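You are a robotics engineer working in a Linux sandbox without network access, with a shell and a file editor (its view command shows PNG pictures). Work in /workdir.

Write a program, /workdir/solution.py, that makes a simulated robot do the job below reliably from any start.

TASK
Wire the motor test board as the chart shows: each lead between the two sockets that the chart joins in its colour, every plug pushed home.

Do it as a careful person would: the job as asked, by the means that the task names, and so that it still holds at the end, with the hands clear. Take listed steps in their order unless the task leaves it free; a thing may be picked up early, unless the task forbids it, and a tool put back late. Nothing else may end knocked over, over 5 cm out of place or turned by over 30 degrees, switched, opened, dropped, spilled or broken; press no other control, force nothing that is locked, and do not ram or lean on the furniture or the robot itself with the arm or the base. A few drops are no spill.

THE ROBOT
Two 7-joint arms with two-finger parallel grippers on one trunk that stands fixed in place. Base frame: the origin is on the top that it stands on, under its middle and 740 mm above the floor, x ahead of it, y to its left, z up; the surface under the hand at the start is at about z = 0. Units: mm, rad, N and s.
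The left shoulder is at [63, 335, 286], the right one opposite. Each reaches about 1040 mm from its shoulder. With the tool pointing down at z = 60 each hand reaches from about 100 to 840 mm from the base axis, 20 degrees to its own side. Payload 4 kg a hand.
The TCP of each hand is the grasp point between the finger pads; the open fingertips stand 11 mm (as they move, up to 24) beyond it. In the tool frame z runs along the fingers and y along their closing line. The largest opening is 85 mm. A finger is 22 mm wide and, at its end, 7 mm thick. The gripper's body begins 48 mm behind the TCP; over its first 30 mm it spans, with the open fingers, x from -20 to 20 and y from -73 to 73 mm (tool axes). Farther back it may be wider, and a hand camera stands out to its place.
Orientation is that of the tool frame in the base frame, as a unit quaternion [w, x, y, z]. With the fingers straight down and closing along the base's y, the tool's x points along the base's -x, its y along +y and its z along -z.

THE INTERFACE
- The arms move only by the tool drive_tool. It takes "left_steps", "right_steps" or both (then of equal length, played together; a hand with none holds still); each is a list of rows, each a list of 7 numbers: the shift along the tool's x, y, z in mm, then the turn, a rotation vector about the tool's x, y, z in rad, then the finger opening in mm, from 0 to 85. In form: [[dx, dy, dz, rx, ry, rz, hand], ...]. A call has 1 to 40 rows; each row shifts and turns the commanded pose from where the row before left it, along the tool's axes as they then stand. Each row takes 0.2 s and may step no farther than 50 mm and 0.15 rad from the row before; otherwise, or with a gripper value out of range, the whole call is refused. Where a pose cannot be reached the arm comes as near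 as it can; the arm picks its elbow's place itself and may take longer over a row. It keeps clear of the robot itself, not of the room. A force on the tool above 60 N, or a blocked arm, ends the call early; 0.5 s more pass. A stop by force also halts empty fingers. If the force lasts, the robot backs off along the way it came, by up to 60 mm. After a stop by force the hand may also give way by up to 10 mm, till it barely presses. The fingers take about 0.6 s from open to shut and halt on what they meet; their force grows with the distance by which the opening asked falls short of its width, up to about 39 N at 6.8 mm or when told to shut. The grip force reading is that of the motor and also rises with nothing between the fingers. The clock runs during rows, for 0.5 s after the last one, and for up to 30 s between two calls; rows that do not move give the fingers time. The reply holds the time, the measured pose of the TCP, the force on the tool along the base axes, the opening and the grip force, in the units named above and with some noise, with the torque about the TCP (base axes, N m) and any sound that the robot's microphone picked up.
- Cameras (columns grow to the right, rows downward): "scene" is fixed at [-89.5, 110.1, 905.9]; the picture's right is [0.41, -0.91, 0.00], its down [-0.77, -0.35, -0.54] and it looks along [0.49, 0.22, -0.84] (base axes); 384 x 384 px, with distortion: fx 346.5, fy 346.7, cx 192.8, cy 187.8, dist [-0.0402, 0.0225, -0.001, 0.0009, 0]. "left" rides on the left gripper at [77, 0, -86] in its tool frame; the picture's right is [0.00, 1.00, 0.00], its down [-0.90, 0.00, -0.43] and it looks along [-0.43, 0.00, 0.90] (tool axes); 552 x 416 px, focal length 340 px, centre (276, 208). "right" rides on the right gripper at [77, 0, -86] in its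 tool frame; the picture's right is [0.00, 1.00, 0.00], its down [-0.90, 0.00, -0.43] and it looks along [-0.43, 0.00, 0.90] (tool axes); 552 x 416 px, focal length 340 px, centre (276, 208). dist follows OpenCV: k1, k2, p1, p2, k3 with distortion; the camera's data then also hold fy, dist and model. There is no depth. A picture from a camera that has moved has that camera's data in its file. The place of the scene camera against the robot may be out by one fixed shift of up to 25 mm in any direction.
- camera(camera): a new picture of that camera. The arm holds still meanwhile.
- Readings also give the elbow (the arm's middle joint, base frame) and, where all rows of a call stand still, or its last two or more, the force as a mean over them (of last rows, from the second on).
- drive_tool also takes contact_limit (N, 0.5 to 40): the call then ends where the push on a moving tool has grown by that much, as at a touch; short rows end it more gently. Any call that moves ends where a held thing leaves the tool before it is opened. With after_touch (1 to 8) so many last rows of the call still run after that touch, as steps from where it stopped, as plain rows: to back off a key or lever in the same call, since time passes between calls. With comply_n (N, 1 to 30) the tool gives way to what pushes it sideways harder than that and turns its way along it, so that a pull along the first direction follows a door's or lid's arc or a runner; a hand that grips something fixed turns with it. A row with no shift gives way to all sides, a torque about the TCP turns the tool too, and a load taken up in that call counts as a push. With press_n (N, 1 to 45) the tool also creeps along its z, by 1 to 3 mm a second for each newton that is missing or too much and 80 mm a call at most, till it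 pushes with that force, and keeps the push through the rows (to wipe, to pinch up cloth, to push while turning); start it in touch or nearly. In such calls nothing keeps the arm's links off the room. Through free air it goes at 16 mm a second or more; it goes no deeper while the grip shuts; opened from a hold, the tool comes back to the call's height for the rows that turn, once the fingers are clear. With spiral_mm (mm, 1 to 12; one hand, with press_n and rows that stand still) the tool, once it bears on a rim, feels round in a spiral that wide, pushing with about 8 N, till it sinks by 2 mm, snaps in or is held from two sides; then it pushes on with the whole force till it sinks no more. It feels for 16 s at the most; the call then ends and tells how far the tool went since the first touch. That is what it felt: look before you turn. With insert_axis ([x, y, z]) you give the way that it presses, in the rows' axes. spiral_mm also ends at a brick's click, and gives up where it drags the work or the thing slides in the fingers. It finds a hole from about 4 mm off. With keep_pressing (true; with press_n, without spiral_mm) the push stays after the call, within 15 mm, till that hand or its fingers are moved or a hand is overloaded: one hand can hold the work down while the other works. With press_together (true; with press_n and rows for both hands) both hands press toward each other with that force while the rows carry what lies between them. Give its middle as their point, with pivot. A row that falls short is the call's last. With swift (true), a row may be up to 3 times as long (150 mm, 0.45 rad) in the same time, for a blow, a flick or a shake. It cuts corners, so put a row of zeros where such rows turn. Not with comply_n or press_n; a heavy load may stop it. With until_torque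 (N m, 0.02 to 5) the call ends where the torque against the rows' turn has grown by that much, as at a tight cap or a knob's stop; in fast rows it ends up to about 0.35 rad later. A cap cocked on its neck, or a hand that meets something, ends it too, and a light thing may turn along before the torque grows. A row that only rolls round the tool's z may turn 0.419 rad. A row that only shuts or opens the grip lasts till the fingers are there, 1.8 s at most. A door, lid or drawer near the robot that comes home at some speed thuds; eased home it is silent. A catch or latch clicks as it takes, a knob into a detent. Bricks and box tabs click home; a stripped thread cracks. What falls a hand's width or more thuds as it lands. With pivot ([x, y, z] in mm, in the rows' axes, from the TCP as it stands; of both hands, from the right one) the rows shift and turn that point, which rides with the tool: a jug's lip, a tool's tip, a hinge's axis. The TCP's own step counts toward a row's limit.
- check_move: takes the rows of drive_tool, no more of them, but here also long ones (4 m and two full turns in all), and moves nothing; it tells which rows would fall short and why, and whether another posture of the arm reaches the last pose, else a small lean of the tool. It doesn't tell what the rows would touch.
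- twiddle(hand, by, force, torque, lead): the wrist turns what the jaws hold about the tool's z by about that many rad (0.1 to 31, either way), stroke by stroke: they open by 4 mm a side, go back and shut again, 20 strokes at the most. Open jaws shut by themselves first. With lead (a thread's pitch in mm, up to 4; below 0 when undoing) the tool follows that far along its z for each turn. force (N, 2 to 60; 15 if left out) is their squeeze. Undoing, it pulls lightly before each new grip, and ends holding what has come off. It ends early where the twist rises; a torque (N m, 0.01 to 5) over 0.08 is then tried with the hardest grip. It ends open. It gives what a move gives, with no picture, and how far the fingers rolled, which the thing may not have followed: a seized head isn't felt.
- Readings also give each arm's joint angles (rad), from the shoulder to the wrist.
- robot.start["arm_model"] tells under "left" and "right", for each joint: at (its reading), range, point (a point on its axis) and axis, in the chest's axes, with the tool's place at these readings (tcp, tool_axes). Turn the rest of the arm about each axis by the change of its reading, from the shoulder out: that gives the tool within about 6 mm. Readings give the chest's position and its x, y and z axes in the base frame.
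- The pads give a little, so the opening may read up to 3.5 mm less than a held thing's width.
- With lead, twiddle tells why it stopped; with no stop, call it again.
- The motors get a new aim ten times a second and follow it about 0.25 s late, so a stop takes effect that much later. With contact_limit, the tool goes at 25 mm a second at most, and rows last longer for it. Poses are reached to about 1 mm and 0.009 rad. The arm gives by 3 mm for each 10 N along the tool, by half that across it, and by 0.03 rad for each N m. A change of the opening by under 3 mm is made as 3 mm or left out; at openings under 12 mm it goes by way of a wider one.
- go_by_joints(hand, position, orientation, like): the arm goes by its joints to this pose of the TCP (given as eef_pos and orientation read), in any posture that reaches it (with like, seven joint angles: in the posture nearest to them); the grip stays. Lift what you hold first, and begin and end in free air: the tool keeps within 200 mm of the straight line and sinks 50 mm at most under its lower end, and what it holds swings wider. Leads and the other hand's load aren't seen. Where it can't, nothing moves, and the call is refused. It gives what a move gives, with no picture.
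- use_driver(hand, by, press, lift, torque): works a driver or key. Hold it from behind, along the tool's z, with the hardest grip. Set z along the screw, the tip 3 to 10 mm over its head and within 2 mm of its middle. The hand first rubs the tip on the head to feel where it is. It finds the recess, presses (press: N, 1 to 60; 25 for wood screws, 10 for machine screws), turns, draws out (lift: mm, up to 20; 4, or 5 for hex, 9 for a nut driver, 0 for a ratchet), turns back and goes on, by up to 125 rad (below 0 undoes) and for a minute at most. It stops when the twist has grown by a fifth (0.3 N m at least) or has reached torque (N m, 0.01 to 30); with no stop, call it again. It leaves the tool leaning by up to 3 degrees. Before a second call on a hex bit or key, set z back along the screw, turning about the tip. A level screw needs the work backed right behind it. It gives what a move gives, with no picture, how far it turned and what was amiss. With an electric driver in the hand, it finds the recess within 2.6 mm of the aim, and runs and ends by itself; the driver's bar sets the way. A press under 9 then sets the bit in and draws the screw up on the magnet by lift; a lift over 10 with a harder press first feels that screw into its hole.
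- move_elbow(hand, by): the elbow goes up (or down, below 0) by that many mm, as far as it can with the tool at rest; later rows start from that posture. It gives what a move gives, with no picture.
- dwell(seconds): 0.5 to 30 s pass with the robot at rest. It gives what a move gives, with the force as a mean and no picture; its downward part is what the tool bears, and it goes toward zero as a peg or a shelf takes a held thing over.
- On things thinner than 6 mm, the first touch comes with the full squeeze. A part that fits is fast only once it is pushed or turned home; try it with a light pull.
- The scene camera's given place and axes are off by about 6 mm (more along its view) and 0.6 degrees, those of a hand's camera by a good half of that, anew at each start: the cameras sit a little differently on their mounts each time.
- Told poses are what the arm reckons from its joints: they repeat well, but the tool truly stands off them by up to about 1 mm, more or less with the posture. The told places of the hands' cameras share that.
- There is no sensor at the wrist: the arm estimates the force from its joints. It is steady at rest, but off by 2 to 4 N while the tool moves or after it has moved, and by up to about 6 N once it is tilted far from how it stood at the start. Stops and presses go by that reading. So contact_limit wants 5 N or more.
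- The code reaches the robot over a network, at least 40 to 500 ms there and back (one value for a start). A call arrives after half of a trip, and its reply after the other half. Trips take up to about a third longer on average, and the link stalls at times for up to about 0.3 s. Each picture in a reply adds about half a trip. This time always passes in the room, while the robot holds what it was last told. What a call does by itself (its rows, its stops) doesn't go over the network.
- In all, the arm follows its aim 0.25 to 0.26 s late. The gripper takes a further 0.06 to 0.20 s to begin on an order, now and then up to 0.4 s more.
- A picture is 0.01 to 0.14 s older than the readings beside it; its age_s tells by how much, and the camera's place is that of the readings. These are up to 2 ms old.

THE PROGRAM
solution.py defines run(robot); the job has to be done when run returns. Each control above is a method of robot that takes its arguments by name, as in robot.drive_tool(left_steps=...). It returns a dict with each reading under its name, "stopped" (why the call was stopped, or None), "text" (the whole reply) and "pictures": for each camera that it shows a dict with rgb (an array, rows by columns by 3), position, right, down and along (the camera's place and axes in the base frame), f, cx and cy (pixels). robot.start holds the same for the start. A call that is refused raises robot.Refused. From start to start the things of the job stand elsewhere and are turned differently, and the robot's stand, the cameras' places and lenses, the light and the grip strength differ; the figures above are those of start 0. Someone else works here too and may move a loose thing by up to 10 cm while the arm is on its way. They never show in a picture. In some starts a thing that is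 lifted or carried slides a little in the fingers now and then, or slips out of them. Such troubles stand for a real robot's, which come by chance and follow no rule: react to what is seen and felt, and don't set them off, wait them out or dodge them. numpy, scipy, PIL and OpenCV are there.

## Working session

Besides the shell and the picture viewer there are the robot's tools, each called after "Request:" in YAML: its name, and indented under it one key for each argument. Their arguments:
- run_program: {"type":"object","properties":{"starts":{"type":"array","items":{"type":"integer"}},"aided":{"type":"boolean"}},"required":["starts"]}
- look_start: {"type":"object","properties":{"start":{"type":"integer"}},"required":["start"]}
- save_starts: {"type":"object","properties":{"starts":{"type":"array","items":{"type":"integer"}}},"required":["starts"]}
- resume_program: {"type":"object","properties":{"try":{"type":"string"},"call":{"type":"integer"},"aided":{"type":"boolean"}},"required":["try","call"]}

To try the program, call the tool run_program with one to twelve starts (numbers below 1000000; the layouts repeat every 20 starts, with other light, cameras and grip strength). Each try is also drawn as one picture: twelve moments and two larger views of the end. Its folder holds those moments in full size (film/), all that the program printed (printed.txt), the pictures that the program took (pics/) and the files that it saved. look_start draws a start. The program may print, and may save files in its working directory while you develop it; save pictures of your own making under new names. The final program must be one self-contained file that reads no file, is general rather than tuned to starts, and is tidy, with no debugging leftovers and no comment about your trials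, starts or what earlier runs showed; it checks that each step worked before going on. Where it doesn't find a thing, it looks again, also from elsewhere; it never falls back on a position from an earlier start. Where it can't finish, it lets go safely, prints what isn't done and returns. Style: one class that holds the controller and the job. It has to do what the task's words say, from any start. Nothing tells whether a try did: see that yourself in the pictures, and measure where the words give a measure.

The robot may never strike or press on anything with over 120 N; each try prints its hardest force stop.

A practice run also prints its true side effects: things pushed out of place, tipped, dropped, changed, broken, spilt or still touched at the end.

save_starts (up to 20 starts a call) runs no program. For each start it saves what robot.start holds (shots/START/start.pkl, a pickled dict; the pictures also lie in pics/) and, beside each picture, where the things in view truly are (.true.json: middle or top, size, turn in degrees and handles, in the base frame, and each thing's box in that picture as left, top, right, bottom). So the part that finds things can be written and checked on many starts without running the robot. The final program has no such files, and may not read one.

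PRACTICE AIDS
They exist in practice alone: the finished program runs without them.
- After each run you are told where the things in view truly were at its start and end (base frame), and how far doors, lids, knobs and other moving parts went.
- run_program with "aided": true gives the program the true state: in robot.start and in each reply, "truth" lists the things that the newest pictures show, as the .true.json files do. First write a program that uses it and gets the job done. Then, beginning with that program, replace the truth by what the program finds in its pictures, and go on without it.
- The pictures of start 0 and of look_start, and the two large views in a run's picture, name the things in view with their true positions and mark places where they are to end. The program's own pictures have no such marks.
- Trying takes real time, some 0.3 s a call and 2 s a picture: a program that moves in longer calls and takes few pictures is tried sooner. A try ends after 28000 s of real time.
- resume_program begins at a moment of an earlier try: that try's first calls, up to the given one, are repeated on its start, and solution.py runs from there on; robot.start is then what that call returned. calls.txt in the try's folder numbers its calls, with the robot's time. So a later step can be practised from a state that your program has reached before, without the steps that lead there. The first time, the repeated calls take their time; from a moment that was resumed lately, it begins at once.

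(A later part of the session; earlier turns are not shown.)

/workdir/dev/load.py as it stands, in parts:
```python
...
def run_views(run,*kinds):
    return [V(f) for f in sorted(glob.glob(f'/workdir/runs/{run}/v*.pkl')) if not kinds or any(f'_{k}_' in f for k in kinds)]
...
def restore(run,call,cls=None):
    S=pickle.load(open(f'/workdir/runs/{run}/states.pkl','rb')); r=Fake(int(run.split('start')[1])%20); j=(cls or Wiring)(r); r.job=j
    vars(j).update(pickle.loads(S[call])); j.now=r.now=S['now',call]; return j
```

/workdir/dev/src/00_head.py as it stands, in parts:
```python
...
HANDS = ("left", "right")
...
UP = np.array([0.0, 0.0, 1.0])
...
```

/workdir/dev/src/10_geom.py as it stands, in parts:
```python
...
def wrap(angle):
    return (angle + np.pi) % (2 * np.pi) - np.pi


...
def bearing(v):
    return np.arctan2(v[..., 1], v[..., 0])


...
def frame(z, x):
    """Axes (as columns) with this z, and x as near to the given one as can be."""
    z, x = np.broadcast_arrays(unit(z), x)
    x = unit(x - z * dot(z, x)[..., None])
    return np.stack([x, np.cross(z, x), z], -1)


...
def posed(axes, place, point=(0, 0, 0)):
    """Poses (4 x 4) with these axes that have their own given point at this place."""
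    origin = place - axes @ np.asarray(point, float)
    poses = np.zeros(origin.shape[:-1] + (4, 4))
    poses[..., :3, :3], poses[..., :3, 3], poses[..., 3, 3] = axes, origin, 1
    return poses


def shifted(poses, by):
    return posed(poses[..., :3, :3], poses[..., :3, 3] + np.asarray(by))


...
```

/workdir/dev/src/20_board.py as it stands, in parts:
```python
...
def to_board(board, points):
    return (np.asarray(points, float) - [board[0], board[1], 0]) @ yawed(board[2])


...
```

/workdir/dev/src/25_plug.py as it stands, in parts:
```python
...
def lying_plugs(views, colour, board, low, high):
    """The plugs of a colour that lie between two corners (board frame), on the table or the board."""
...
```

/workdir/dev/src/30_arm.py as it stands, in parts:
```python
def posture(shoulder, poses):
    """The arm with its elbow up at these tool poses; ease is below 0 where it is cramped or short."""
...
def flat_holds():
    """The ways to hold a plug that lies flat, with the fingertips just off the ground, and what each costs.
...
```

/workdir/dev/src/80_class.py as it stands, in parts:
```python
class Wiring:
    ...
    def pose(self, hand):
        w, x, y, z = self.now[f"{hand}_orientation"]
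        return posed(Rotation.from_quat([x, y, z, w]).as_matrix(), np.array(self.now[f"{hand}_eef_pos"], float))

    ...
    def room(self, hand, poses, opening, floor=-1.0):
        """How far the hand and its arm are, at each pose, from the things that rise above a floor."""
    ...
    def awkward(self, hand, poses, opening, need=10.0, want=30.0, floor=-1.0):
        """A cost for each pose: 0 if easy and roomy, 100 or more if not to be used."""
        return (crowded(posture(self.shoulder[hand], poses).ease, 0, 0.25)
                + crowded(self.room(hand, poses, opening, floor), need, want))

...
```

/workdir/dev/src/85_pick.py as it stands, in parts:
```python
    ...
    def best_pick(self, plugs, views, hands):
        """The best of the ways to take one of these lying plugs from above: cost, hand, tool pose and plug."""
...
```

View /workdir/view/a.png

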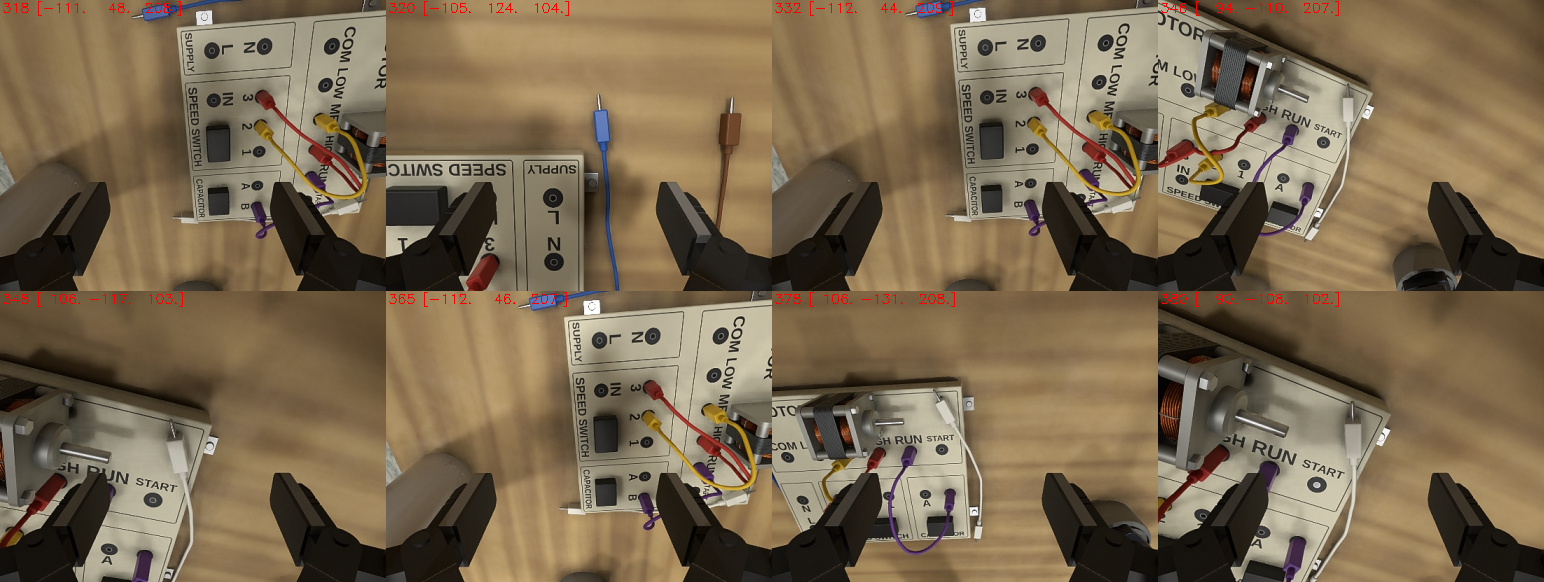

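```bash
cd /workdir/dev; export OMP_NUM_THREADS=1; python - <<'E'
from load import *
j=restore('015_start15',305)
for first in (0,305,332):
  vs=[v for v in run_views('015_start15','survey') if v.call>first][:4]
  ps=lying_plugs(vs,'white',j.board,(-380,-520),(330,520)); H,hc=flat_holds()
  for p in ps:
    o=f"{first} {to_board(j.board,p.pose[:3,3]).round()} pin{np.degrees(wrap(bearing(p.pose[:3,2])-j.board[2])):.0f} {p.merit:.2f} c{j.best_pick([p],vs,HANDS)[0]:.0f}"
    if p.pose[2,3]<20:
      P=posed(frame(p.pose[:3,2]*[1,1,0],UP),p.pose[:3,3])@np.linalg.inv(H)
      for h in HANDS: o+=f"\n  {h} room{j.room(h,P,22,0).round().astype(int)} ease{(posture(j.shoulder[h],P).ease>0)*1} up{(j.awkward(h,shifted(P,150*UP),85,3)<100)*1}"
    print(o)
E
```

```text
0 [-129. -141.    5.] pin170 1.67 c40
  left room[ -5  -5  -7  -7  -5  -5  -5  -5  -8  -8  -2  -2  -8  -8  -7  -7 -11 -11  -9  -9 -15 -15  -2  -2] ease[0 0 0 0 0 0 0 1 1 1 1 1 0 0 0 0 0 0 0 1 1 1 1 1] up[0 1 1 1 1 1 0 1 1 1 1 1 0 0 0 0 0 0 0 1 1 1 1 1]
  right room[ -5  -5  -7  -7 -23 -23  -5  -5  -8  -8  -2  -2 -21 -21  -7  -7 -55 -55  -9  -9 -15 -15  -2  -2] ease[1 1 1 1 1 1 1 1 1 1 0 0 1 1 1 1 1 1 1 1 1 1 0 1] up[1 1 1 1 0 0 1 1 1 1 1 1 0 0 1 1 0 0 1 1 1 1 1 1]
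305 [-129. -141.    5.] pin170 1.67 c40
  left room[ -5  -5  -7  -7  -5  -5  -5  -5  -8  -8  -2  -2  -8  -8  -7  -7 -11 -11  -8  -8 -15 -15  -2  -2] ease[0 0 0 0 0 0 0 1 1 1 1 1 0 0 0 0 0 0 0 1 1 1 1 1] up[0 1 1 1 1 1 0 1 1 1 1 1 0 0 0 0 0 0 0 1 1 1 1 1]
  right room[ -5  -5  -7  -7 -23 -23  -5  -5  -8  -8  -2  -2 -21 -21  -7  -7 -55 -55  -8  -8 -15 -15  -2  -2] ease[1 1 1 1 1 1 1 1 1 1 0 0 1 1 1 1 1 1 1 1 1 1 0 1] up[1 1 1 1 0 0 1 1 1 1 1 1 0 0 1 1 0 0 1 1 1 1 1 1]
305 [-111.   46.   36.] pin86 1.29 c11
305 [ 106. -131.   35.] pin-4 1.24 c11
305 [-44.  -6.  36.] pin39 1.20 c18
305 [113. 114.  31.] pin85 1.21 c12
332 [-129. -141.    6.] pin170 1.66 c40
  left room[ -5  -5  -6  -6  -4  -4  -4  -4  -8  -8  -1  -1  -8  -8  -7  -7 -10 -10  -8  -8 -15 -15  -2  -2] ease[0 0 0 0 0 0 0 1 1 1 1 1 0 0 0 0 0 0 0 1 1 1 1 1] up[1 1 1 1 1 1 0 1 1 1 1 1 0 0 0 0 0 0 0 1 1 1 1 1]
  right room[ -5  -5  -6  -6 -23 -23  -4  -4  -8  -8  -1  -1 -22 -22  -7  -7 -56 -56  -8  -8 -15 -15  -2  -2] ease[1 1 1 1 1 1 1 1 1 1 0 0 1 1 1 1 1 1 1 1 1 1 0 1] up[1 1 1 1 0 0 1 1 1 1 1 1 0 0 1 1 0 0 1 1 1 1 1 1]
332 [-111.   54.   37.] pin83 1.30 c10
332 [  93. -110.   35.] pin24 1.23 c12
332 [-44.  -7.  36.] pin40 1.20 c18
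332 [-170. -325.    6.] pin46 1.30 c40
  left room[ -75  -75 -103 -103  -64  -64  -74  -55  -64  -67  -50  -50  -74  -74  -73  -73  -64  -64  -47  -46  -71  -50  -37  -37] ease[0 0 1 1 0 0 1 1 1 1 1 1 1 1 1 1 0 0 1 1 1 1 0 1] up[0 0 0 0 0 0 0 0 0 0 0 0 0 0 0 0 0 0 0 0 0 0 0 0]
  right room[-109 -109  -96  -96 -101 -101  -74  -55  -64  -67  -50  -50  -74  -74  -73  -73  -64  -64  -47  -46  -71  -50  -37  -37] ease[1 1 0 0 1 1 1 1 0 1 1 1 1 1 0 0 1 1 1 1 0 1 1 1] up[0 0 0 0 0 0 0 0 0 0 0 0 0 0 0 0 0 0 0 0 0 0 0 0]
```

```bash
cd /workdir; ls; ls dev dev/src; wc -l dev/src/*
```

```text
__pycache__
dev
mont.py
pics
runs
shots
solution.py
start0
tr.py
view
dev:
ba0.py
brief.py
build.sh
cal.py
e1.py
e2.py
e3.py
e4.py
e5.py
ed.py
geo.py
hook.py
kin.py
lib0.py
load.py
mo.py
ortho.py
plan.sh
show.py
src
src_v1
sum.py
t2.py
t_board.py
t_box.py
t_cab.py
t_cal2.py
t_chart.py
t_cls.py
t_col.py
t_dim.py
t_dim2.py
t_dry.py
t_fit.py
t_fit2.py
t_hang.py
t_ins.py
t_ins2.py
t_ins3.py
t_ins4.py
t_lie.py
t_lie2.py
t_lie3.py
t_lie4.py
t_ortho.py
t_pk.py
t_plan.py
t_recal.py
t_why.py
trace.py

dev/src:
00_head.py
10_geom.py
15_colour.py
20_board.py
25_plug.py
30_arm.py
80_class.py
85_pick.py
90_job.py
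99_run.py
   90 dev/src/00_head.py
  129 dev/src/10_geom.py
   39 dev/src/15_colour.py
  174 dev/src/20_board.py
  238 dev/src/25_plug.py
  200 dev/src/30_arm.py
  338 dev/src/80_class.py
  189 dev/src/85_pick.py
  361 dev/src/90_job.py
    4 dev/src/99_run.py
 1762 total
```

```bash
cd /workdir/dev; cat src/00_head.py src/10_geom.py src/15_colour.py
```

```text
"""Wire the motor test board as its chart shows.

A plug that lies flat cannot be pushed into an upright socket with the grip that
picked it up, so each lead is passed between the hands: one lifts it by a plug,
the other takes the plug that hangs down, then the first lets go and takes its
own plug again as it hangs. Both plugs, now held pin down, are set in and pushed home.
"""
import contextlib
import itertools
import re
from types import SimpleNamespace

import cv2
import numpy as np
from scipy import ndimage
from scipy.optimize import least_squares
from scipy.sparse.csgraph import dijkstra
from scipy.spatial.transform import Rotation

HANDS = ("left", "right")
OTHER = {"left": "right", "right": "left"}
UP = np.array([0.0, 0.0, 1.0])

# The board, in its own frame: x away from the user, y to the left (mm).
BOARD_TOP = 30.0
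BOARD_HALF = np.array([120.0, 130.0])
SOCKET_RADIUS = 8.0
SOCKETS = {
    "COM": (40, 100), "LOW": (40, 60), "MED": (40, 20), "HIGH": (40, -20),
    "RUN": (40, -60), "START": (40, -100), "N": (-30, 105), "3": (-30, 52),
    "2": (-30, 17), "1": (-30, -18), "A": (-30, -70), "B": (-30, -105),
    "L": (-85, 105), "IN": (-85, 52),
}
SOCKET_XY = np.array(list(SOCKETS.values()), float)
MOTOR = np.array([93.0, -10.0])
# What stands on it, as boxes (low corner, high corner): itself, motor, shaft, switch, capacitor.
BOARD_BOXES = np.array([
    [[-120, -130, 0], [120, 130, BOARD_TOP]], [[63, -27, 0], [124, 25, 90]],
    [[80, -62, 0], [107, -27, 73]], [[-100, -23, 0], [-69, 23, 47]],
    [[-101, -106, 0], [-69, -67, 50]]], float)

# What stands round it: table, wall, chart (in three steps), leaning card (four), spare parts (three).
BENCH_BOXES = np.array([
    [[-2000, -2000, -999], [2000, 2000, 0]], [[410, -2000, 0], [500, 2000, 2000]],
    [[248, -172, 0], [410, 172, 70]], [[277, -172, 0], [410, 172, 160]], [[305, -172, 0], [410, 172, 370]],
    [[165, 361, 0], [410, 750, 70]], [[203, 361, 0], [410, 750, 140]], [[243, 361, 0], [410, 750, 210]],
    [[283, 361, 0], [410, 750, 280]], [[-74, 394, 0], [-41, 432, 44]], [[2, 389, 0], [48, 432, 48]],
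    [[-80, 490, 0], [110, 800, 70]]], float)
# Spots (board frame) over which the leads are looked for: beside the board, on and before it, farther out.
SURVEYS = (((-40, -240), (120, -240), (120, 260), (-40, 260)), ((-150, -110), (40, -70), (40, 70), (-150, 110)),
           ((-140, -330), (160, -330), (160, 330), (-140, 330)))

# Lead colours: hue and its leeway (degrees), least saturation. The board's face is cream.
HUES = {"red": (4, 10, 0.13), "brown": (23, 8, 0.05), "yellow": (51, 8, 0.16), "green": (124, 30, 0.06),
        "blue": (-137, 20, 0.09), "purple": (-91, 20, 0.07)}
COLOURS = (*HUES, "white")
WARM = np.array([1.12, 1.0, 0.84])      # the light that the table throws back
CREAM = np.array([1.012, 1.0, 0.932])

# A plug, about the middle of its square body, with z along its pin (mm).
BODY_HALF = np.array([6.0, 6.0, 14.0])
BEVEL, COLLAR_RADIUS, PIN_RADIUS, PIN_TIP = 1.0, 3.3, 1.65, 28.0
# How far from home a plug may stand, how far apart a lead's plugs may be, and the height that clears the cables.
PROUD, TETHER, OVERHEAD = 1.1, 140.0, 125.0

# A plug is held pin down at a slant to the fingers, so that its cable clears the palm.
SLANT = np.radians(32)
GRIP_POINT = np.array([-1.5, 0.0, 21.0])
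FINGERTIP = np.array([11.0, 0.0, 24.5])
# Stations of a hand about the place where a plug hangs: turn and lean (degrees), outwards and up (mm).
HOLD_FLAT, HOLD_UPRIGHT = (0, 15, 66, 212), (0, 10, 38, 166)
ABREAST, LET_GO = (0, 25, 70, 110), (0, 40, 65, 45)
WATCH = ((18, 35, 88, 87), (-18, 35, 88, 87))
REACH_IN = ((15, 32, 12, 18), (-15, 32, 12, 18), (0, 45, 15, 15))

# The arm's links, and the hand camera's place and axes in the tool frame.
UPPER_ARM, FOREARM, WRIST = 421.0, 314.5, 310.0
JOINT_SIGNS = {"left": np.ones(7), "right": np.array([-1, 1, -1, 1, -1, 1, -1])}
CAMERA_AT = np.array([77.0, 0.0, -86.0])
CAMERA_AXES = np.array([[0, -0.903, -0.43], [1, 0, 0], [0, -0.43, 0.903]])
# Corners on the outside of a finger: half its width, how far behind the pad's face, and z.
FINGER_CORNERS = np.array([[11, 7, 24], [11, 7, 8], [8, 14, 17], [8, 14, 4], [8, 15, -9], [8, 22, -19], [19, 10, -22],
                           [13, 40, -21], [13, 47, -28], [19, 18, -40], [13, 53, -45], [13, 56, -62]], float)
# The box on the back of the hand, which a held plug's cable has to pass.
HAND_BACK = np.array([[[-55, -18, -117], [55, 18, -81]]], float)
# The hand's bulk as balls (x, y, z, radius) in the tool frame.
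HAND_BALLS = np.array([
    [0, 0, -12, 20], [0, 25, -28, 19], [0, -25, -28, 19], [0, 46, -62, 23], [0, -46, -62, 23],
    [0, 0, -75, 32], [-42, 0, -99, 23], [80, 0, -97, 25], [58, 30, -151, 28], [58, -30, -151, 28],
    [0, 0, -120, 41], [0, 0, -165, 43], [0, 0, -215, 45], [0, 0, -265, 47]], float)


class Trouble(Exception):
    """A step did not work out."""


def length(v):
    return np.linalg.norm(v, axis=-1)


def unit(v):
    v = np.asarray(v, float)
    return v / np.maximum(length(v), 1e-9)[..., None]


def dot(a, b):
    return np.sum(a * b, -1)


def wrap(angle):
    return (angle + np.pi) % (2 * np.pi) - np.pi


def heading(angle):
    return np.stack([np.cos(angle), np.sin(angle), np.zeros_like(angle, float)], -1)


def bearing(v):
    return np.arctan2(v[..., 1], v[..., 0])


def azimuth_of(poses):
    return bearing(poses[..., :3, 0])


def around(count):
    return np.arange(count) * 2 * np.pi / count


def combinations(*ranges):
    """One flat array per range, together holding every combination of their values."""
    return [values.ravel() for values in np.meshgrid(*ranges, indexing="ij")]


def turned(vectors):
    """The rotation matrices of rotation vectors."""
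    return Rotation.from_rotvec(vectors).as_matrix()


def turn_of(matrices):
    return Rotation.from_matrix(matrices).as_rotvec()


def yawed(angle):
    return turned(np.multiply.outer(angle, UP))


def frame(z, x):
    """Axes (as columns) with this z, and x as near to the given one as can be."""
    z, x = np.broadcast_arrays(unit(z), x)
    x = unit(x - z * dot(z, x)[..., None])
    return np.stack([x, np.cross(z, x), z], -1)


def leaning(azimuth, lean=0.0):
    """Tool axes with the camera towards azimuth and the wrist leant that way from upright."""
    side, lean = heading(azimuth), np.asarray(lean)[..., None]
    return frame(-UP * np.cos(lean) - side * np.sin(lean), side)


def posed(axes, place, point=(0, 0, 0)):
    """Poses (4 x 4) with these axes that have their own given point at this place."""
    origin = place - axes @ np.asarray(point, float)
    poses = np.zeros(origin.shape[:-1] + (4, 4))
    poses[..., :3, :3], poses[..., :3, 3], poses[..., 3, 3] = axes, origin, 1
    return poses


def shifted(poses, by):
    return posed(poses[..., :3, :3], poses[..., :3, 3] + np.asarray(by))


def placed(poses, points):
    """Points (n x 3) of each pose's own frame in the base frame."""
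    return points @ np.swapaxes(poses[..., :3, :3], -1, -2) + poses[..., None, :3, 3]


def project(view, points):
    local = (np.asarray(points, float) - view.position) @ view.axes
    return view.centre + view.f * local[..., :2] / np.maximum(local[..., 2:], 1e-6)


def ray(view, pixels):
    flat = (np.asarray(pixels, float) - view.centre) / view.f
    return np.concatenate([flat, np.ones_like(flat[..., :1])], -1) @ view.axes.T


def on_level(view, pixels, z):
    way = ray(view, pixels)
    return view.position + way * (z - view.position[2]) / way[..., 2:]


def sample(image, pixels, outside=0.0):
    """The image's values at pixels of any shape."""
    flat = np.clip(pixels, -9, 9999).reshape(-1, 2).astype(np.float32)
    padded = np.resize(flat, (-(-len(flat) // 512), 512, 2))
    values = cv2.remap(image, padded[..., 0], padded[..., 1], cv2.INTER_LINEAR,
                       borderValue=(outside,) * 4)
    values = values.reshape(-1, *image.shape[2:])[:len(flat)]
    return values.reshape(pixels.shape[:-1] + image.shape[2:])


def in_picture(view, pixels, border=1):
    size = np.array(view.rgb.shape[1::-1])
    return np.all((pixels >= border) & (pixels <= size - 1 - border), -1)


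def corrected(view, error):
    """The view as taken by a camera that sits off its told place (mm) and axes (mrad)."""
    return SimpleNamespace(**{**vars(view), "position": view.told_position + view.told_axes @ error[:3],
                              "axes": view.told_axes @ turned(error[3:] / 1000)})


def view_of(picture, hand):
    axes = np.column_stack([picture[k] for k in ("right", "down", "along")]).astype(float)
    position = np.array(picture["position"], float)
    return SimpleNamespace(hand=hand, rgb=np.asarray(picture["rgb"], np.float32), f=picture["f"],
                           centre=np.array([picture["cx"], picture["cy"]]) - 0.5,
                           position=position, axes=axes, told_position=position, told_axes=axes, maps={})


def ramp(x):
    return np.clip(0.5 + x, 0, 1)


def likeness(rgb, colour):
    """How much (0 to 1) white-balanced colours look like a lead's."""
    red, green, blue = np.moveaxis(rgb, -1, 0)
    total = red + green + blue
    tint = (red - (green + blue) / 2 + 0.866j * (green - blue)) / (total + 25)
    if colour == "white":
        return ramp((0.042 - np.abs(tint)) / 0.04) * ramp((total - 130) / 120)
    hue, leeway, least = HUES[colour]
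    if colour == "yellow":
        deep = np.clip((np.abs(tint) - 0.28) / 0.12, 0, 1)
        hue, leeway = hue - 5 * deep, leeway + 5 * deep
    if colour == "brown":
        pale = np.clip((0.13 - np.abs(tint)) / 0.06, 0, 1)
        hue, leeway = hue - 7 * pale, leeway + 5 * pale
    off = np.degrees(np.abs(wrap(np.angle(tint) - np.radians(hue))))
    return ramp((leeway - off) / (0.8 * leeway)) * ramp((np.abs(tint) - least) / (0.7 * least))


def shaded(view):
    """The view's colours on a scale on which shade lessens differences but little."""
    if "shades" not in view.maps:
        roots = np.sqrt(cv2.GaussianBlur(view.rgb, (0, 0), 0.8) + 4)
        view.maps["shades"] = 2 * roots - 1.3 * roots.mean(-1, keepdims=True)
    return view.maps["shades"]


def coloured(view, colour):
    """The view's map of where this colour is."""
    if colour not in view.maps:
        rgb = cv2.GaussianBlur(view.rgb, (0, 0), 0.7) / view.white
        likes = [likeness(rgb / WARM ** warmth, colour) for warmth in (0, 0.5, 1)]
        view.maps[colour] = np.max(likes, 0).astype(np.float32)
    return view.maps[colour]
```

```bash
cd /workdir/dev; cat src/20_board.py
```

```text
def dark_spots(view, plane, low, high):
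    """Where dark discs of a socket's size lie in a plane (a pose), between two of its corners."""
    step = 1.5
    flat = np.stack(np.meshgrid(*(np.arange(a, b, step) for a, b in zip(low, high))), -1)
    pixels = project(view, flat @ plane[:3, :2].T + plane[:3, 3])
    level = np.log(sample(view.rgb.min(2), pixels) + 10)
    steps = []
    for way in heading(around(12))[:, 1::-1] / step:
        inner, outer = (np.roll(level, np.round(-way * r).astype(int), (0, 1)) for r in (5.5, 11.0))
        steps.append(outer - inner)
    score = ndimage.uniform_filter(np.sort(steps, 0)[2:6].mean(0), 2) * in_picture(view, pixels, 6)
    peaks = (score == ndimage.maximum_filter(score, 11)) & (score > 0.35)
    return flat[peaks][np.argsort(-score[peaks])[:30]]


def socket_spots(view):
    return dark_spots(view, posed(np.eye(3), UP * BOARD_TOP), (-50, -550), (900, 750))


def match_board(spots):
    """The board's (x, y, yaw) that explains most spots, and how many it explains."""
    best, found = 0, None
    model, seen = SOCKET_XY @ [1, 1j], spots @ [1, 1j]
    for a, b in itertools.combinations(seen, 2):
        if abs(b - a) < 60:
            continue
        spans = model[None] - model[:, None]
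        for i, j in zip(*np.nonzero(np.abs(np.abs(spans) - abs(b - a)) < 2 + 0.03 * abs(b - a))):
            turn = (b - a) / spans[i, j]
            gaps = np.abs((a + (model - model[i]) * turn)[:, None] - seen)
            hit = gaps.min(1) < 4
            if hit.sum() > best:
                own, other = model[hit], seen[gaps.argmin(1)[hit]]
                yaw = np.angle(np.vdot(own - own.mean(), other - other.mean()))
                middle = other.mean() - own.mean() * np.exp(1j * yaw)
                best, found = hit.sum(), np.array([middle.real, middle.imag, yaw])
    return found, best


def socket_pixel(view, near):
    """The pixel of the middle of the socket near this point, from its rim; None if unclear."""
    grey = view.rgb.mean(2)
    ways = heading(around(32))
    terms = np.column_stack([ways[:, :2], np.ones(32)])
    middle = np.array(near, float)
    for span in (4.0, 2.5, 2.0):
        radii = SOCKET_RADIUS + np.linspace(-span, span, 25)
        pixels = project(view, middle + ways[:, None] * radii[:, None])
        if not in_picture(view, pixels).all():
            return None
        profile = sample(grey, pixels)
        rise = np.maximum(np.diff(profile), 0) ** 2
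        rim = rise @ (radii[1:] + radii[:-1]) / 2 / (rise.sum(1) + 1e-6)
        good = profile[:, -1] > 1.3 * profile[:, 2]
        for _ in range(3):
            if good.sum() < 18:
                return None
            fit = np.linalg.lstsq(terms[good], rim[good], rcond=None)[0]
            miss = np.abs(rim - terms @ fit)
            good &= miss < max(0.3, 2.5 * np.median(miss[good]))
        middle[:2] += fit[:2]
    if good.sum() < 20 or miss[good].mean() > 0.3 or abs(fit[2] - SOCKET_RADIUS) > 0.8:
        return None
    return project(view, middle)


def on_board(board, points):
    """Points of the board's frame in the base frame."""
    return np.asarray(points, float) @ yawed(board[2]).T + [board[0], board[1], 0]


def to_board(board, points):
    return (np.asarray(points, float) - [board[0], board[1], 0]) @ yawed(board[2])


def socket_places(board):
    return on_board(board, np.column_stack([SOCKET_XY, np.full(len(SOCKET_XY), BOARD_TOP)]))


def fit_board(views, board):
    """The board's place and each hand camera's mounting error, from the sockets in these views."""
    def unpack(x):
        return x[:3] / [1, 1, 1000], {"left": x[3:9], "right": x[9:15]}

    def misses(x):
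        board, errors = unpack(x)
        arm_shifts, view_shifts = dict(zip(HANDS, x[15:21].reshape(2, 3))), x[21:].reshape(-1, 3)
        gaps = [project(corrected(view, errors[view.hand]), socket_places(board)[seen] + arm_shifts[view.hand] + shift)
                - pixels for (view, seen, pixels), shift in zip(sightings, view_shifts)]
        return np.concatenate([np.concatenate(gaps).ravel() / 0.15, x[3:15] / np.tile([5, 5, 5, 9, 9, 9], 2),
                               x[15:21] / 0.6, x[21:] / 0.25])

    sightings = []
    for view in views:
        own, count = match_board(socket_spots(view))
        if count < 6 or length(own[:2] - board[:2]) > 25:
            continue
        pixels = [socket_pixel(view, place) for place in socket_places(own)]
        seen = [i for i, pixel in enumerate(pixels) if pixel is not None]
        if len(seen) >= 4:
            sightings.append((view, seen, np.array([pixels[i] for i in seen])))
    if any(sum(view.hand == hand for view, _, _ in sightings) < 2 for hand in HANDS):
        raise Trouble("the board's sockets are not seen clearly enough")
    start = np.concatenate([board * [1, 1, 1000], np.zeros(18 + 3 * len(sightings))])
    return unpack(least_squares(misses, start, loss="soft_l1").x)


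def socket_face(view, points, beside):
    """Whether points look like the dark grey face of a socket, judged against points on the board beside them."""
    rgb = sample(view.rgb / view.white, project(view, points))
    board = sample(view.rgb / view.white, project(view, beside)).mean(-1)
    return (board > 1.6 * rgb.mean(-1)) & (np.ptp(rgb, axis=-1) < 0.3 * rgb.max(-1) + 3)


def board_shift(view, board):
    """How far the nearer sockets in a view stand off their reckoned places, by what shows of their rims."""
    places = socket_places(board)
    distances = length(places - view.position)
    places, ways = np.broadcast_arrays(places[distances < distances.min() + 90, None], heading(around(24)))
    rims, shift = places + SOCKET_RADIUS * ways, np.zeros(3)
    across = unit(project(view, rims + np.cross(UP, ways)) - project(view, rims))[..., ::-1] * [1, -1]
    for span in (3, 2, 1.5):
        offsets = np.linspace(-span, span, 21)
        pixels = project(view, (rims + shift)[..., None, :] + ways[..., None, :] * offsets[:, None])
        rise = np.maximum(np.diff(sample(view.rgb.mean(2), pixels)), 0) ** 2
        out = rise @ (offsets[1:] + offsets[:-1]) / 2 / (rise.sum(-1) + 1e-6)
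        seen = project(view, rims + shift + ways * out[..., None])
        good = in_picture(view, pixels).all(-1) & socket_face(view, rims + shift - 1.2 * ways, rims + shift + span * ways)
        shift = least_squares(
            lambda x: np.append(dot(project(view, rims + x[:3] + ways * x[3]) - seen, across)[good] / 0.5, x / [0.8, 0.8, 0.8, 0.3]),
            np.append(shift, 0), loss="soft_l1").x[:3]
    return shift


def aligned(view, board):
    """The view, with its camera put where it sees the sockets at their reckoned places."""
    return SimpleNamespace(**{**vars(view), "position": view.position - board_shift(view, board)})


def board_white(views, board):
    """How white looks in these views of the board, scaled to a green of 1."""
    x, y = combinations(np.arange(-110, 20, 6), np.arange(-120, 121, 6))
    face = on_board(board, np.column_stack([x, y, np.full(len(x), BOARD_TOP)]))
    colours = np.concatenate([sample(view.rgb, project(view, face)) for view in views])
    colours = colours[colours[:, 1] > 0.7 * np.percentile(colours[:, 1], 70)]
    if np.mean(colours.max(1) < 245) > 0.1:
        colours = colours[colours.max(1) < 245]
    return np.median(colours / colours[:, 1:2], 0) / CREAM


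def chart_pairs(view, board):
    """The two sockets that the chart joins in each colour; None if it cannot be read."""
    for lean, scale in itertools.product((0.35, 0.15, 0.55), (1.22, 1.28, 1.16, 1.34, 1.1, 1.04)):
        rise = yawed(board[2]) @ [np.sin(lean), 0, np.cos(lean)]
        plane = posed(frame(np.cross(rise, heading(board[2] + np.pi / 2)), rise), on_board(board, [300, 0, 150]))
        spots = dark_spots(view, plane, (-150, -230), (150, 230))
        layout, count = match_board(spots / scale)
        if count < 10 or abs(layout[2]) > 0.3:
            continue
        gaps = length(socket_places(layout)[:, None, :2] - spots / scale)
        seen = gaps.min(1) < 6
        pixels = project(view, spots[gaps.argmin(1)[seen]] @ plane[:3, :2].T + plane[:3, 3])
        warp = cv2.findHomography(SOCKET_XY[seen], pixels)[0]
        rings = SOCKET_XY[:, None, None] + np.multiply.outer([3.0, 11.0], heading(around(16))[:, :2])
        colours = sample(view.rgb, cv2.perspectiveTransform(rings.reshape(1, -1, 2), warp).reshape(rings.shape))
        dots = 160 * np.median(colours[:, 0], 1) / (np.percentile(colours[:, 1], 65, 1) + 1)
        likes = np.array([likeness(dots, colour) for colour in COLOURS])
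        pairs = {colour: [name for name, best, like in zip(SOCKETS, likes.argmax(0), likes.max(0))
                          if best == index and like > 0.3] for index, colour in enumerate(COLOURS)}
        if all(len(pair) == 2 for pair in pairs.values()):
            return pairs
    return None
```

```bash
cd /workdir/dev; cat src/25_plug.py
```

```text
# Places (along a plug's pin, across it) on its body and collar, and beside the one with the given number.
ON_PLUG = np.array([*itertools.product((-10, -3.5, 3.5, 10), (-3, 3)), (-18, 0)])
BY_PLUG = np.array([*itertools.product((-10, -3.5, 3.5, 10), (-11.5, 11.5)), (-22, -8), (-22, 8), (21, -4.5), (21, 4.5), (21, 0)])
BY_WHICH = [*range(8), 0, 1, 6, 7, 6]


def plug_scores(views, colour, middles, pins):
    """How well plugs with these middles and pin directions match each view; nan outside it.
    A plug has its lead's colour, is even along its length and stands out from all round it."""
    scores = []
    for view in views:
        across = unit(np.cross(pins, middles - view.position))
        middle = project(view, middles)
        steps = np.stack([project(view, middles + way) - middle for way in (pins, across)], 1)
        on, by = (middle[:, None] + pattern @ steps for pattern in (ON_PLUG, BY_PLUG))
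        inside, outside = (sample(shaded(view), pixels) for pixels in (on, by))
        uneven = length(inside[:, 2:8] - inside[:, :6]).mean(1, keepdims=True)
        contrast = length(inside[:, BY_WHICH] - outside)
        contrast = contrast / (contrast + 2 * uneven + 0.6)
        own, others = (sample(coloured(view, colour), pixels) for pixels in (on, by))
        contrast *= 1 - (0.15 if colour == "white" else 0.6) * others
        if colour != "white":
            contrast = np.maximum(contrast, 0.85 * (own[:, BY_WHICH] - others))
        score = (contrast.mean(1) + contrast[:, :8].min(1) / 3 + contrast[:, 10:].min(1) / 3) * own.mean(1) / 1.4
        scores.append(np.where(in_sight(view, middles), score, np.nan))
    return np.array(scores)


def in_sight(view, points):
    """Whether points lie in the picture, and not where the open fingers show in it."""
    pixels = project(view, points)
    aside, below = np.abs(pixels[..., 0] - view.centre[0]), pixels[..., 1] - view.centre[1]
    return in_picture(view, pixels, 10) & ((below < 45) | (aside < 100))


def agreed(scores):
    """The views' mean score, lowered by their worst one and where few of them see the place."""
    count = np.isfinite(scores).sum(0)
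    worst = np.nan_to_num(scores, nan=1.0).min(0)
    return (np.nansum(scores, 0) + worst * (count > 0)) / (count + 1 + 0.3 * (count < len(scores)))


def find_plugs(views, colour, places, pins, most=2, least=0.3):
    """The best plugs of a colour among these places and pin directions, as (score, middle, pin)."""
    hits = agreed(np.array([np.where(in_sight(view, places), sample(coloured(view, colour), project(view, places)), np.nan)
                            for view in views]))
    places = places[hits > 0.25]
    for some, kept in ((pins[::3], 2500), (pins, 0)):
        if not len(places):
            return []
        scores = np.array([agreed(plug_scores(views, colour, places, np.broadcast_to(pin, places.shape))) for pin in some])
        if kept:
            places = places[np.argsort(-scores.max(0))[:kept]]
    pins, scores = pins[scores.argmax(0)], scores.max(0)
    found = []
    while len(found) < most and scores.max() > least:
        best = scores.argmax()
        found.append((scores[best], places[best], pins[best]))
        scores[length(places - places[best]) < 26] = 0
    return found


def plug_outline(eye):
    """Points on the edges of a plug as seen from eye (in its frame): place, way outwards, and
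    whether the plug's colour ends there."""
    points, ways, ends = [], [], []
    for along, (a, b) in enumerate(((1, 2), (0, 2), (0, 1))):
        for signs in itertools.product((-1, 1), repeat=2):
            corner = np.zeros(3)
            corner[[a, b]] = signs * (BODY_HALF[[a, b]] - BEVEL)
            facing = signs * unit(eye - corner)[[a, b]]
            inner = facing.min() > 0.3
            if facing.max() > 0 and (inner or facing.min() < 0):
                way = unit(np.cross(np.eye(3)[along], eye - corner))
                way *= np.sign(way @ corner)
                edge = corner + 0.75 * BEVEL * (unit(np.sign(corner)) if inner else way)
                for share in np.linspace(-0.75, 0.75, 7 if along == 2 else 4):
                    points.append(edge + np.eye(3)[along] * BODY_HALF[along] * share)
                    ways.append(way)
                    ends.append(not inner)
    across = unit(np.cross(UP, eye))
    onward = np.cross(unit(eye), across)
    for along, way in [*itertools.product((21, 23, 25), (across, -across))] + [(PIN_TIP - PIN_RADIUS, onward)] * 2:
        points.append(UP * along + way * PIN_RADIUS)
        ways.append(way)
        ends.append(False)
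    for along, way in itertools.product((-19.5, -21), (across, -across)):
        points.append(UP * along + way * COLLAR_RADIUS)
        ways.append(way)
        ends.append(False)
    return np.array(points), np.array(ways), np.array(ends)


def plug_edges(view, colour, plug, reach):
    """The outline's points, their image normals, the edges found near them and how clear those are."""
    points, ways, ends = plug_outline((view.position - plug[:3, 3]) @ plug[:3, :3])
    pixels = project(view, placed(plug, points))
    normals = project(view, placed(plug, points + ways)) - pixels
    scale, normals = length(normals).mean(), unit(normals)
    offsets = np.arange(-16, 16.1, 0.5)
    lines = pixels[:, None] + normals[:, None] * offsets[:, None]
    shades = sample(cv2.GaussianBlur(view.rgb, (0, 0), 0.6), lines)
    own = sample(coloured(view, colour), lines)
    change = length(np.roll(shades, 1, 1) - np.roll(shades, -1, 1))
    border = np.where(ends[:, None], 0.1 + np.maximum(np.roll(own, 4, 1) - np.roll(own, -4, 1), 0), 0.5)
    window = np.where(ends, reach, min(reach, 1.0))[:, None] * scale + 0.5
    strength = (change / np.sqrt(4 * shades.mean(-1) + 40) * border
                * np.exp(-(offsets / window) ** 2 / 2) * (np.abs(offsets) < 14))
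    shift = offsets[strength.argmax(1)]
    for _ in range(3):
        near = change ** 2 * np.exp(-(offsets - shift[:, None]) ** 2 / 2) + 1e-9
        shift = near @ offsets / near.sum(1)
    clear = np.tanh(strength.max(1) / 0.5) * np.where(ends, 1.0, 0.5) * in_picture(view, pixels, 4)
    return points, normals, pixels + normals * shift[:, None], clear


def fit_plug(views, colour, plug, leeway, expected=None):
    """Fit a plug's pose to its edges in the views. It is held to the expected pose (else the
    first) by leeway: mm along and rad about that pose's own axes. Gives the pose and its support."""
    expected = plug if expected is None else expected
    back = np.linalg.inv(expected) @ plug
    state = np.concatenate([back[:3, 3], turn_of(back[:3, :3])])
    nudges = np.vstack([np.zeros(6), np.eye(6) * 1e-3])
    for reach in (2.5, 2.0, 1.4, 1.0, 0.7, 0.7):
        poses = expected @ posed(turned((state + nudges)[:, 3:]), (state + nudges)[:, :3])
        edges = [plug_edges(view, colour, poses[0], reach) for view in views]
        misses = np.concatenate([dot(project(view, placed(poses, points)) - found, normals)
                                 for view, (points, normals, found, _) in zip(views, edges)], 1)
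        clear = np.concatenate([edge[3] for edge in edges])
        slopes, step = (misses[1:] - misses[0]).T / 1e-3, np.zeros(6)
        for _ in range(3):
            weights = clear / (1 + ((misses[0] + slopes @ step) / reach) ** 2)
            step = -np.linalg.solve((slopes.T * weights) @ slopes + np.diag(np.power(leeway, -2.0)),
                                    (slopes.T * weights) @ misses[0] + state * np.power(leeway, -2.0))
        state += step
    support = weights.sum() / sum(len(edge[3]) for edge in edges)
    return expected @ posed(turned(state[3:]), state[:3]), support


def lying_plugs(views, colour, board, low, high):
    """The plugs of a colour that lie between two corners (board frame), on the table or the board."""
    x, y, z = combinations(np.arange(low[0], high[0], 2.5), np.arange(low[1], high[1], 2.5), [8.0, BOARD_TOP + 8])
    places = np.column_stack([x, y, z])
    raised = np.all(np.abs(places[:, :2]) < BOARD_HALF + 3, 1)
    free = box_gaps(places, np.concatenate([BOARD_BOXES[1:], BENCH_BOXES[1:]])) > 2
    places = on_board(board, places[free & (raised == (z > BOARD_TOP))])
    plugs = []
    for score, middle, pin in find_plugs(views, colour, places, heading(around(32)), most=5, least=0.45):
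        seeing = [view for view in views if in_sight(view, middle)]
        plug, support = fit_plug(seeing, colour, posed(frame(pin, UP), middle - 2 * UP), [2, 4, 4, 0.3, 0.04, 0.03])
        plugs.append(SimpleNamespace(pose=plug, merit=score + support + 0.4 * cable_behind(seeing, colour, plug)))
    return [plug for plug in plugs if plug.merit > 1.2]


def cable_behind(views, colour, plug):
    """How clearly (0 to 1) the views show a cable leaving the back of a plug."""
    bends = np.array([0, *(np.multiply.outer([0.15, 0.3], np.exp(1j * around(8)))).ravel()])
    along = np.arange(4, 25, 4)
    sideways = np.outer(bends, along)
    points = placed(plug, np.stack([sideways.real, sideways.imag, 0 * sideways.real - 22 - along], -1))
    scores = []
    for view in views:
        across = 4.5 * unit(np.cross(plug[:3, 2], plug[:3, 3] - view.position))
        middle, *flanks = (sample(shaded(view), project(view, points + side * across)) for side in (0, -1, 1))
        contrast = np.minimum(*(length(middle - flank) for flank in flanks))
        scores.append(np.tanh(contrast) * sample(coloured(view, colour), project(view, points)))
    return np.mean(scores, (0, 2)).max()


def hanging_plug(views, colour, centre):
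    """The pose of the plug that hangs near this place; None if none is seen."""
    span = np.arange(-84, 85, 4)
    places = centre + np.column_stack(combinations(span, span, np.arange(-52, 61, 4)))
    tilt, way = combinations(np.radians([15, 30, 45]), around(10))
    pins = np.vstack([-UP, heading(way) * np.sin(tilt)[:, None] - UP * np.cos(tilt)[:, None]])
    best, found = 1.15, None
    for score, middle, pin in find_plugs(views, colour, places, pins, most=4, least=0.45):
        for plug in posed(frame(pin, heading(np.radians([0, 30, 60]))), middle):
            plug, support = fit_plug(views, colour, plug, [5, 5, 5, 0.25, 0.25, 0.3])
            merit = score + 1.5 * support + cable_behind(views, colour, plug) / 2 - length(middle - centre) / 300
            if merit > best:
                best, found = merit, plug
    return found


def standing_plug(views, colour, socket, azimuths=np.radians(np.arange(0, 90, 6))):
    """Which way the plug in a socket faces, and how far it is from home."""
    heights, options = np.arange(-1, 16, 0.25), []
    for azimuth in azimuths:
        plugs = posed(frame(-UP, heading(azimuth)), socket + np.outer(BODY_HALF[2] + heights, UP))
        scores = 0
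        for view in views:
            points, ways, ends = plug_outline((view.position - plugs[0, :3, 3]) @ plugs[0, :3, :3])
            seen = points[:, 2] <= BODY_HALF[2]
            inner, outer = (project(view, placed(plugs, (points + side * ways)[seen])) for side in (-0.8, 0.8))
            steps = length(sample(shaded(view), inner) - sample(shaded(view), outer))
            own, beyond = (sample(coloured(view, colour), pixels) for pixels in (inner, outer))
            weights = np.where(ends[seen], np.maximum(own - beyond, 0) + 0.1, 0.3 * own)
            scores += np.mean(weights * steps / (steps + 1.5), 1)
        options.append((scores.max(), azimuth, heights[scores.argmax()]))
    return max(options)[1:]


def occupied(views, colour, socket):
    """How much more clearly (-1 to 1) the views show a plug of this colour on a socket than the socket's face."""
    ring, beside = socket + np.multiply.outer([5, 11], heading(around(12)))
    body = socket + np.outer(np.arange(6, 25, 3), UP)
    views = [view for view in views if in_sight(view, socket)]
    plug = sum(sample(coloured(view, colour), project(view, body)).mean() for view in views) / (len(views) + 1)
    return plug - max([socket_face(view, ring, beside).mean() for view in views], default=0)


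def cable_points(views, colours, board):
    """Places over the board where all views see a lead of one of these colours."""
    places = on_board(board, np.column_stack(combinations(np.arange(-130, 81, 2.5), np.arange(-150, 151, 2.5),
                                                          np.arange(BOARD_TOP + 2, 165, 2.5))))
    found = [np.zeros((0, 3))]
    for colour in colours:
        own = places
        for view in views:
            own = own[sample(coloured(view, colour), project(view, own)) > 0.4]
        found.append(own)
    return np.unique(np.round(np.concatenate(found) / 6), axis=0) * 6


def clutter(views, colour, plug):
    """The share of the ground on and beside a lying plug that other leads take up."""
    y, z = combinations(np.arange(-22, 23, 2), np.arange(-14, 15, 2))
    shares = [1.0]
    for view in (view for view in views if in_sight(view, plug[:3, 3])):
        pixels = project(view, placed(plug, np.column_stack([0 * y, y, z])))
        likes = {other: sample(coloured(view, other), pixels) for other in COLOURS}
        own, shades = likes.pop(colour), sample(shaded(view), pixels)
        unlike = length(shades - np.median(shades[np.abs(y) > 10], 0)) > 1.5
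        shares.append(np.mean(unlike & (own < 0.5) & (np.max(list(likes.values()), 0) > 0.5)))
    return min(shares)
```

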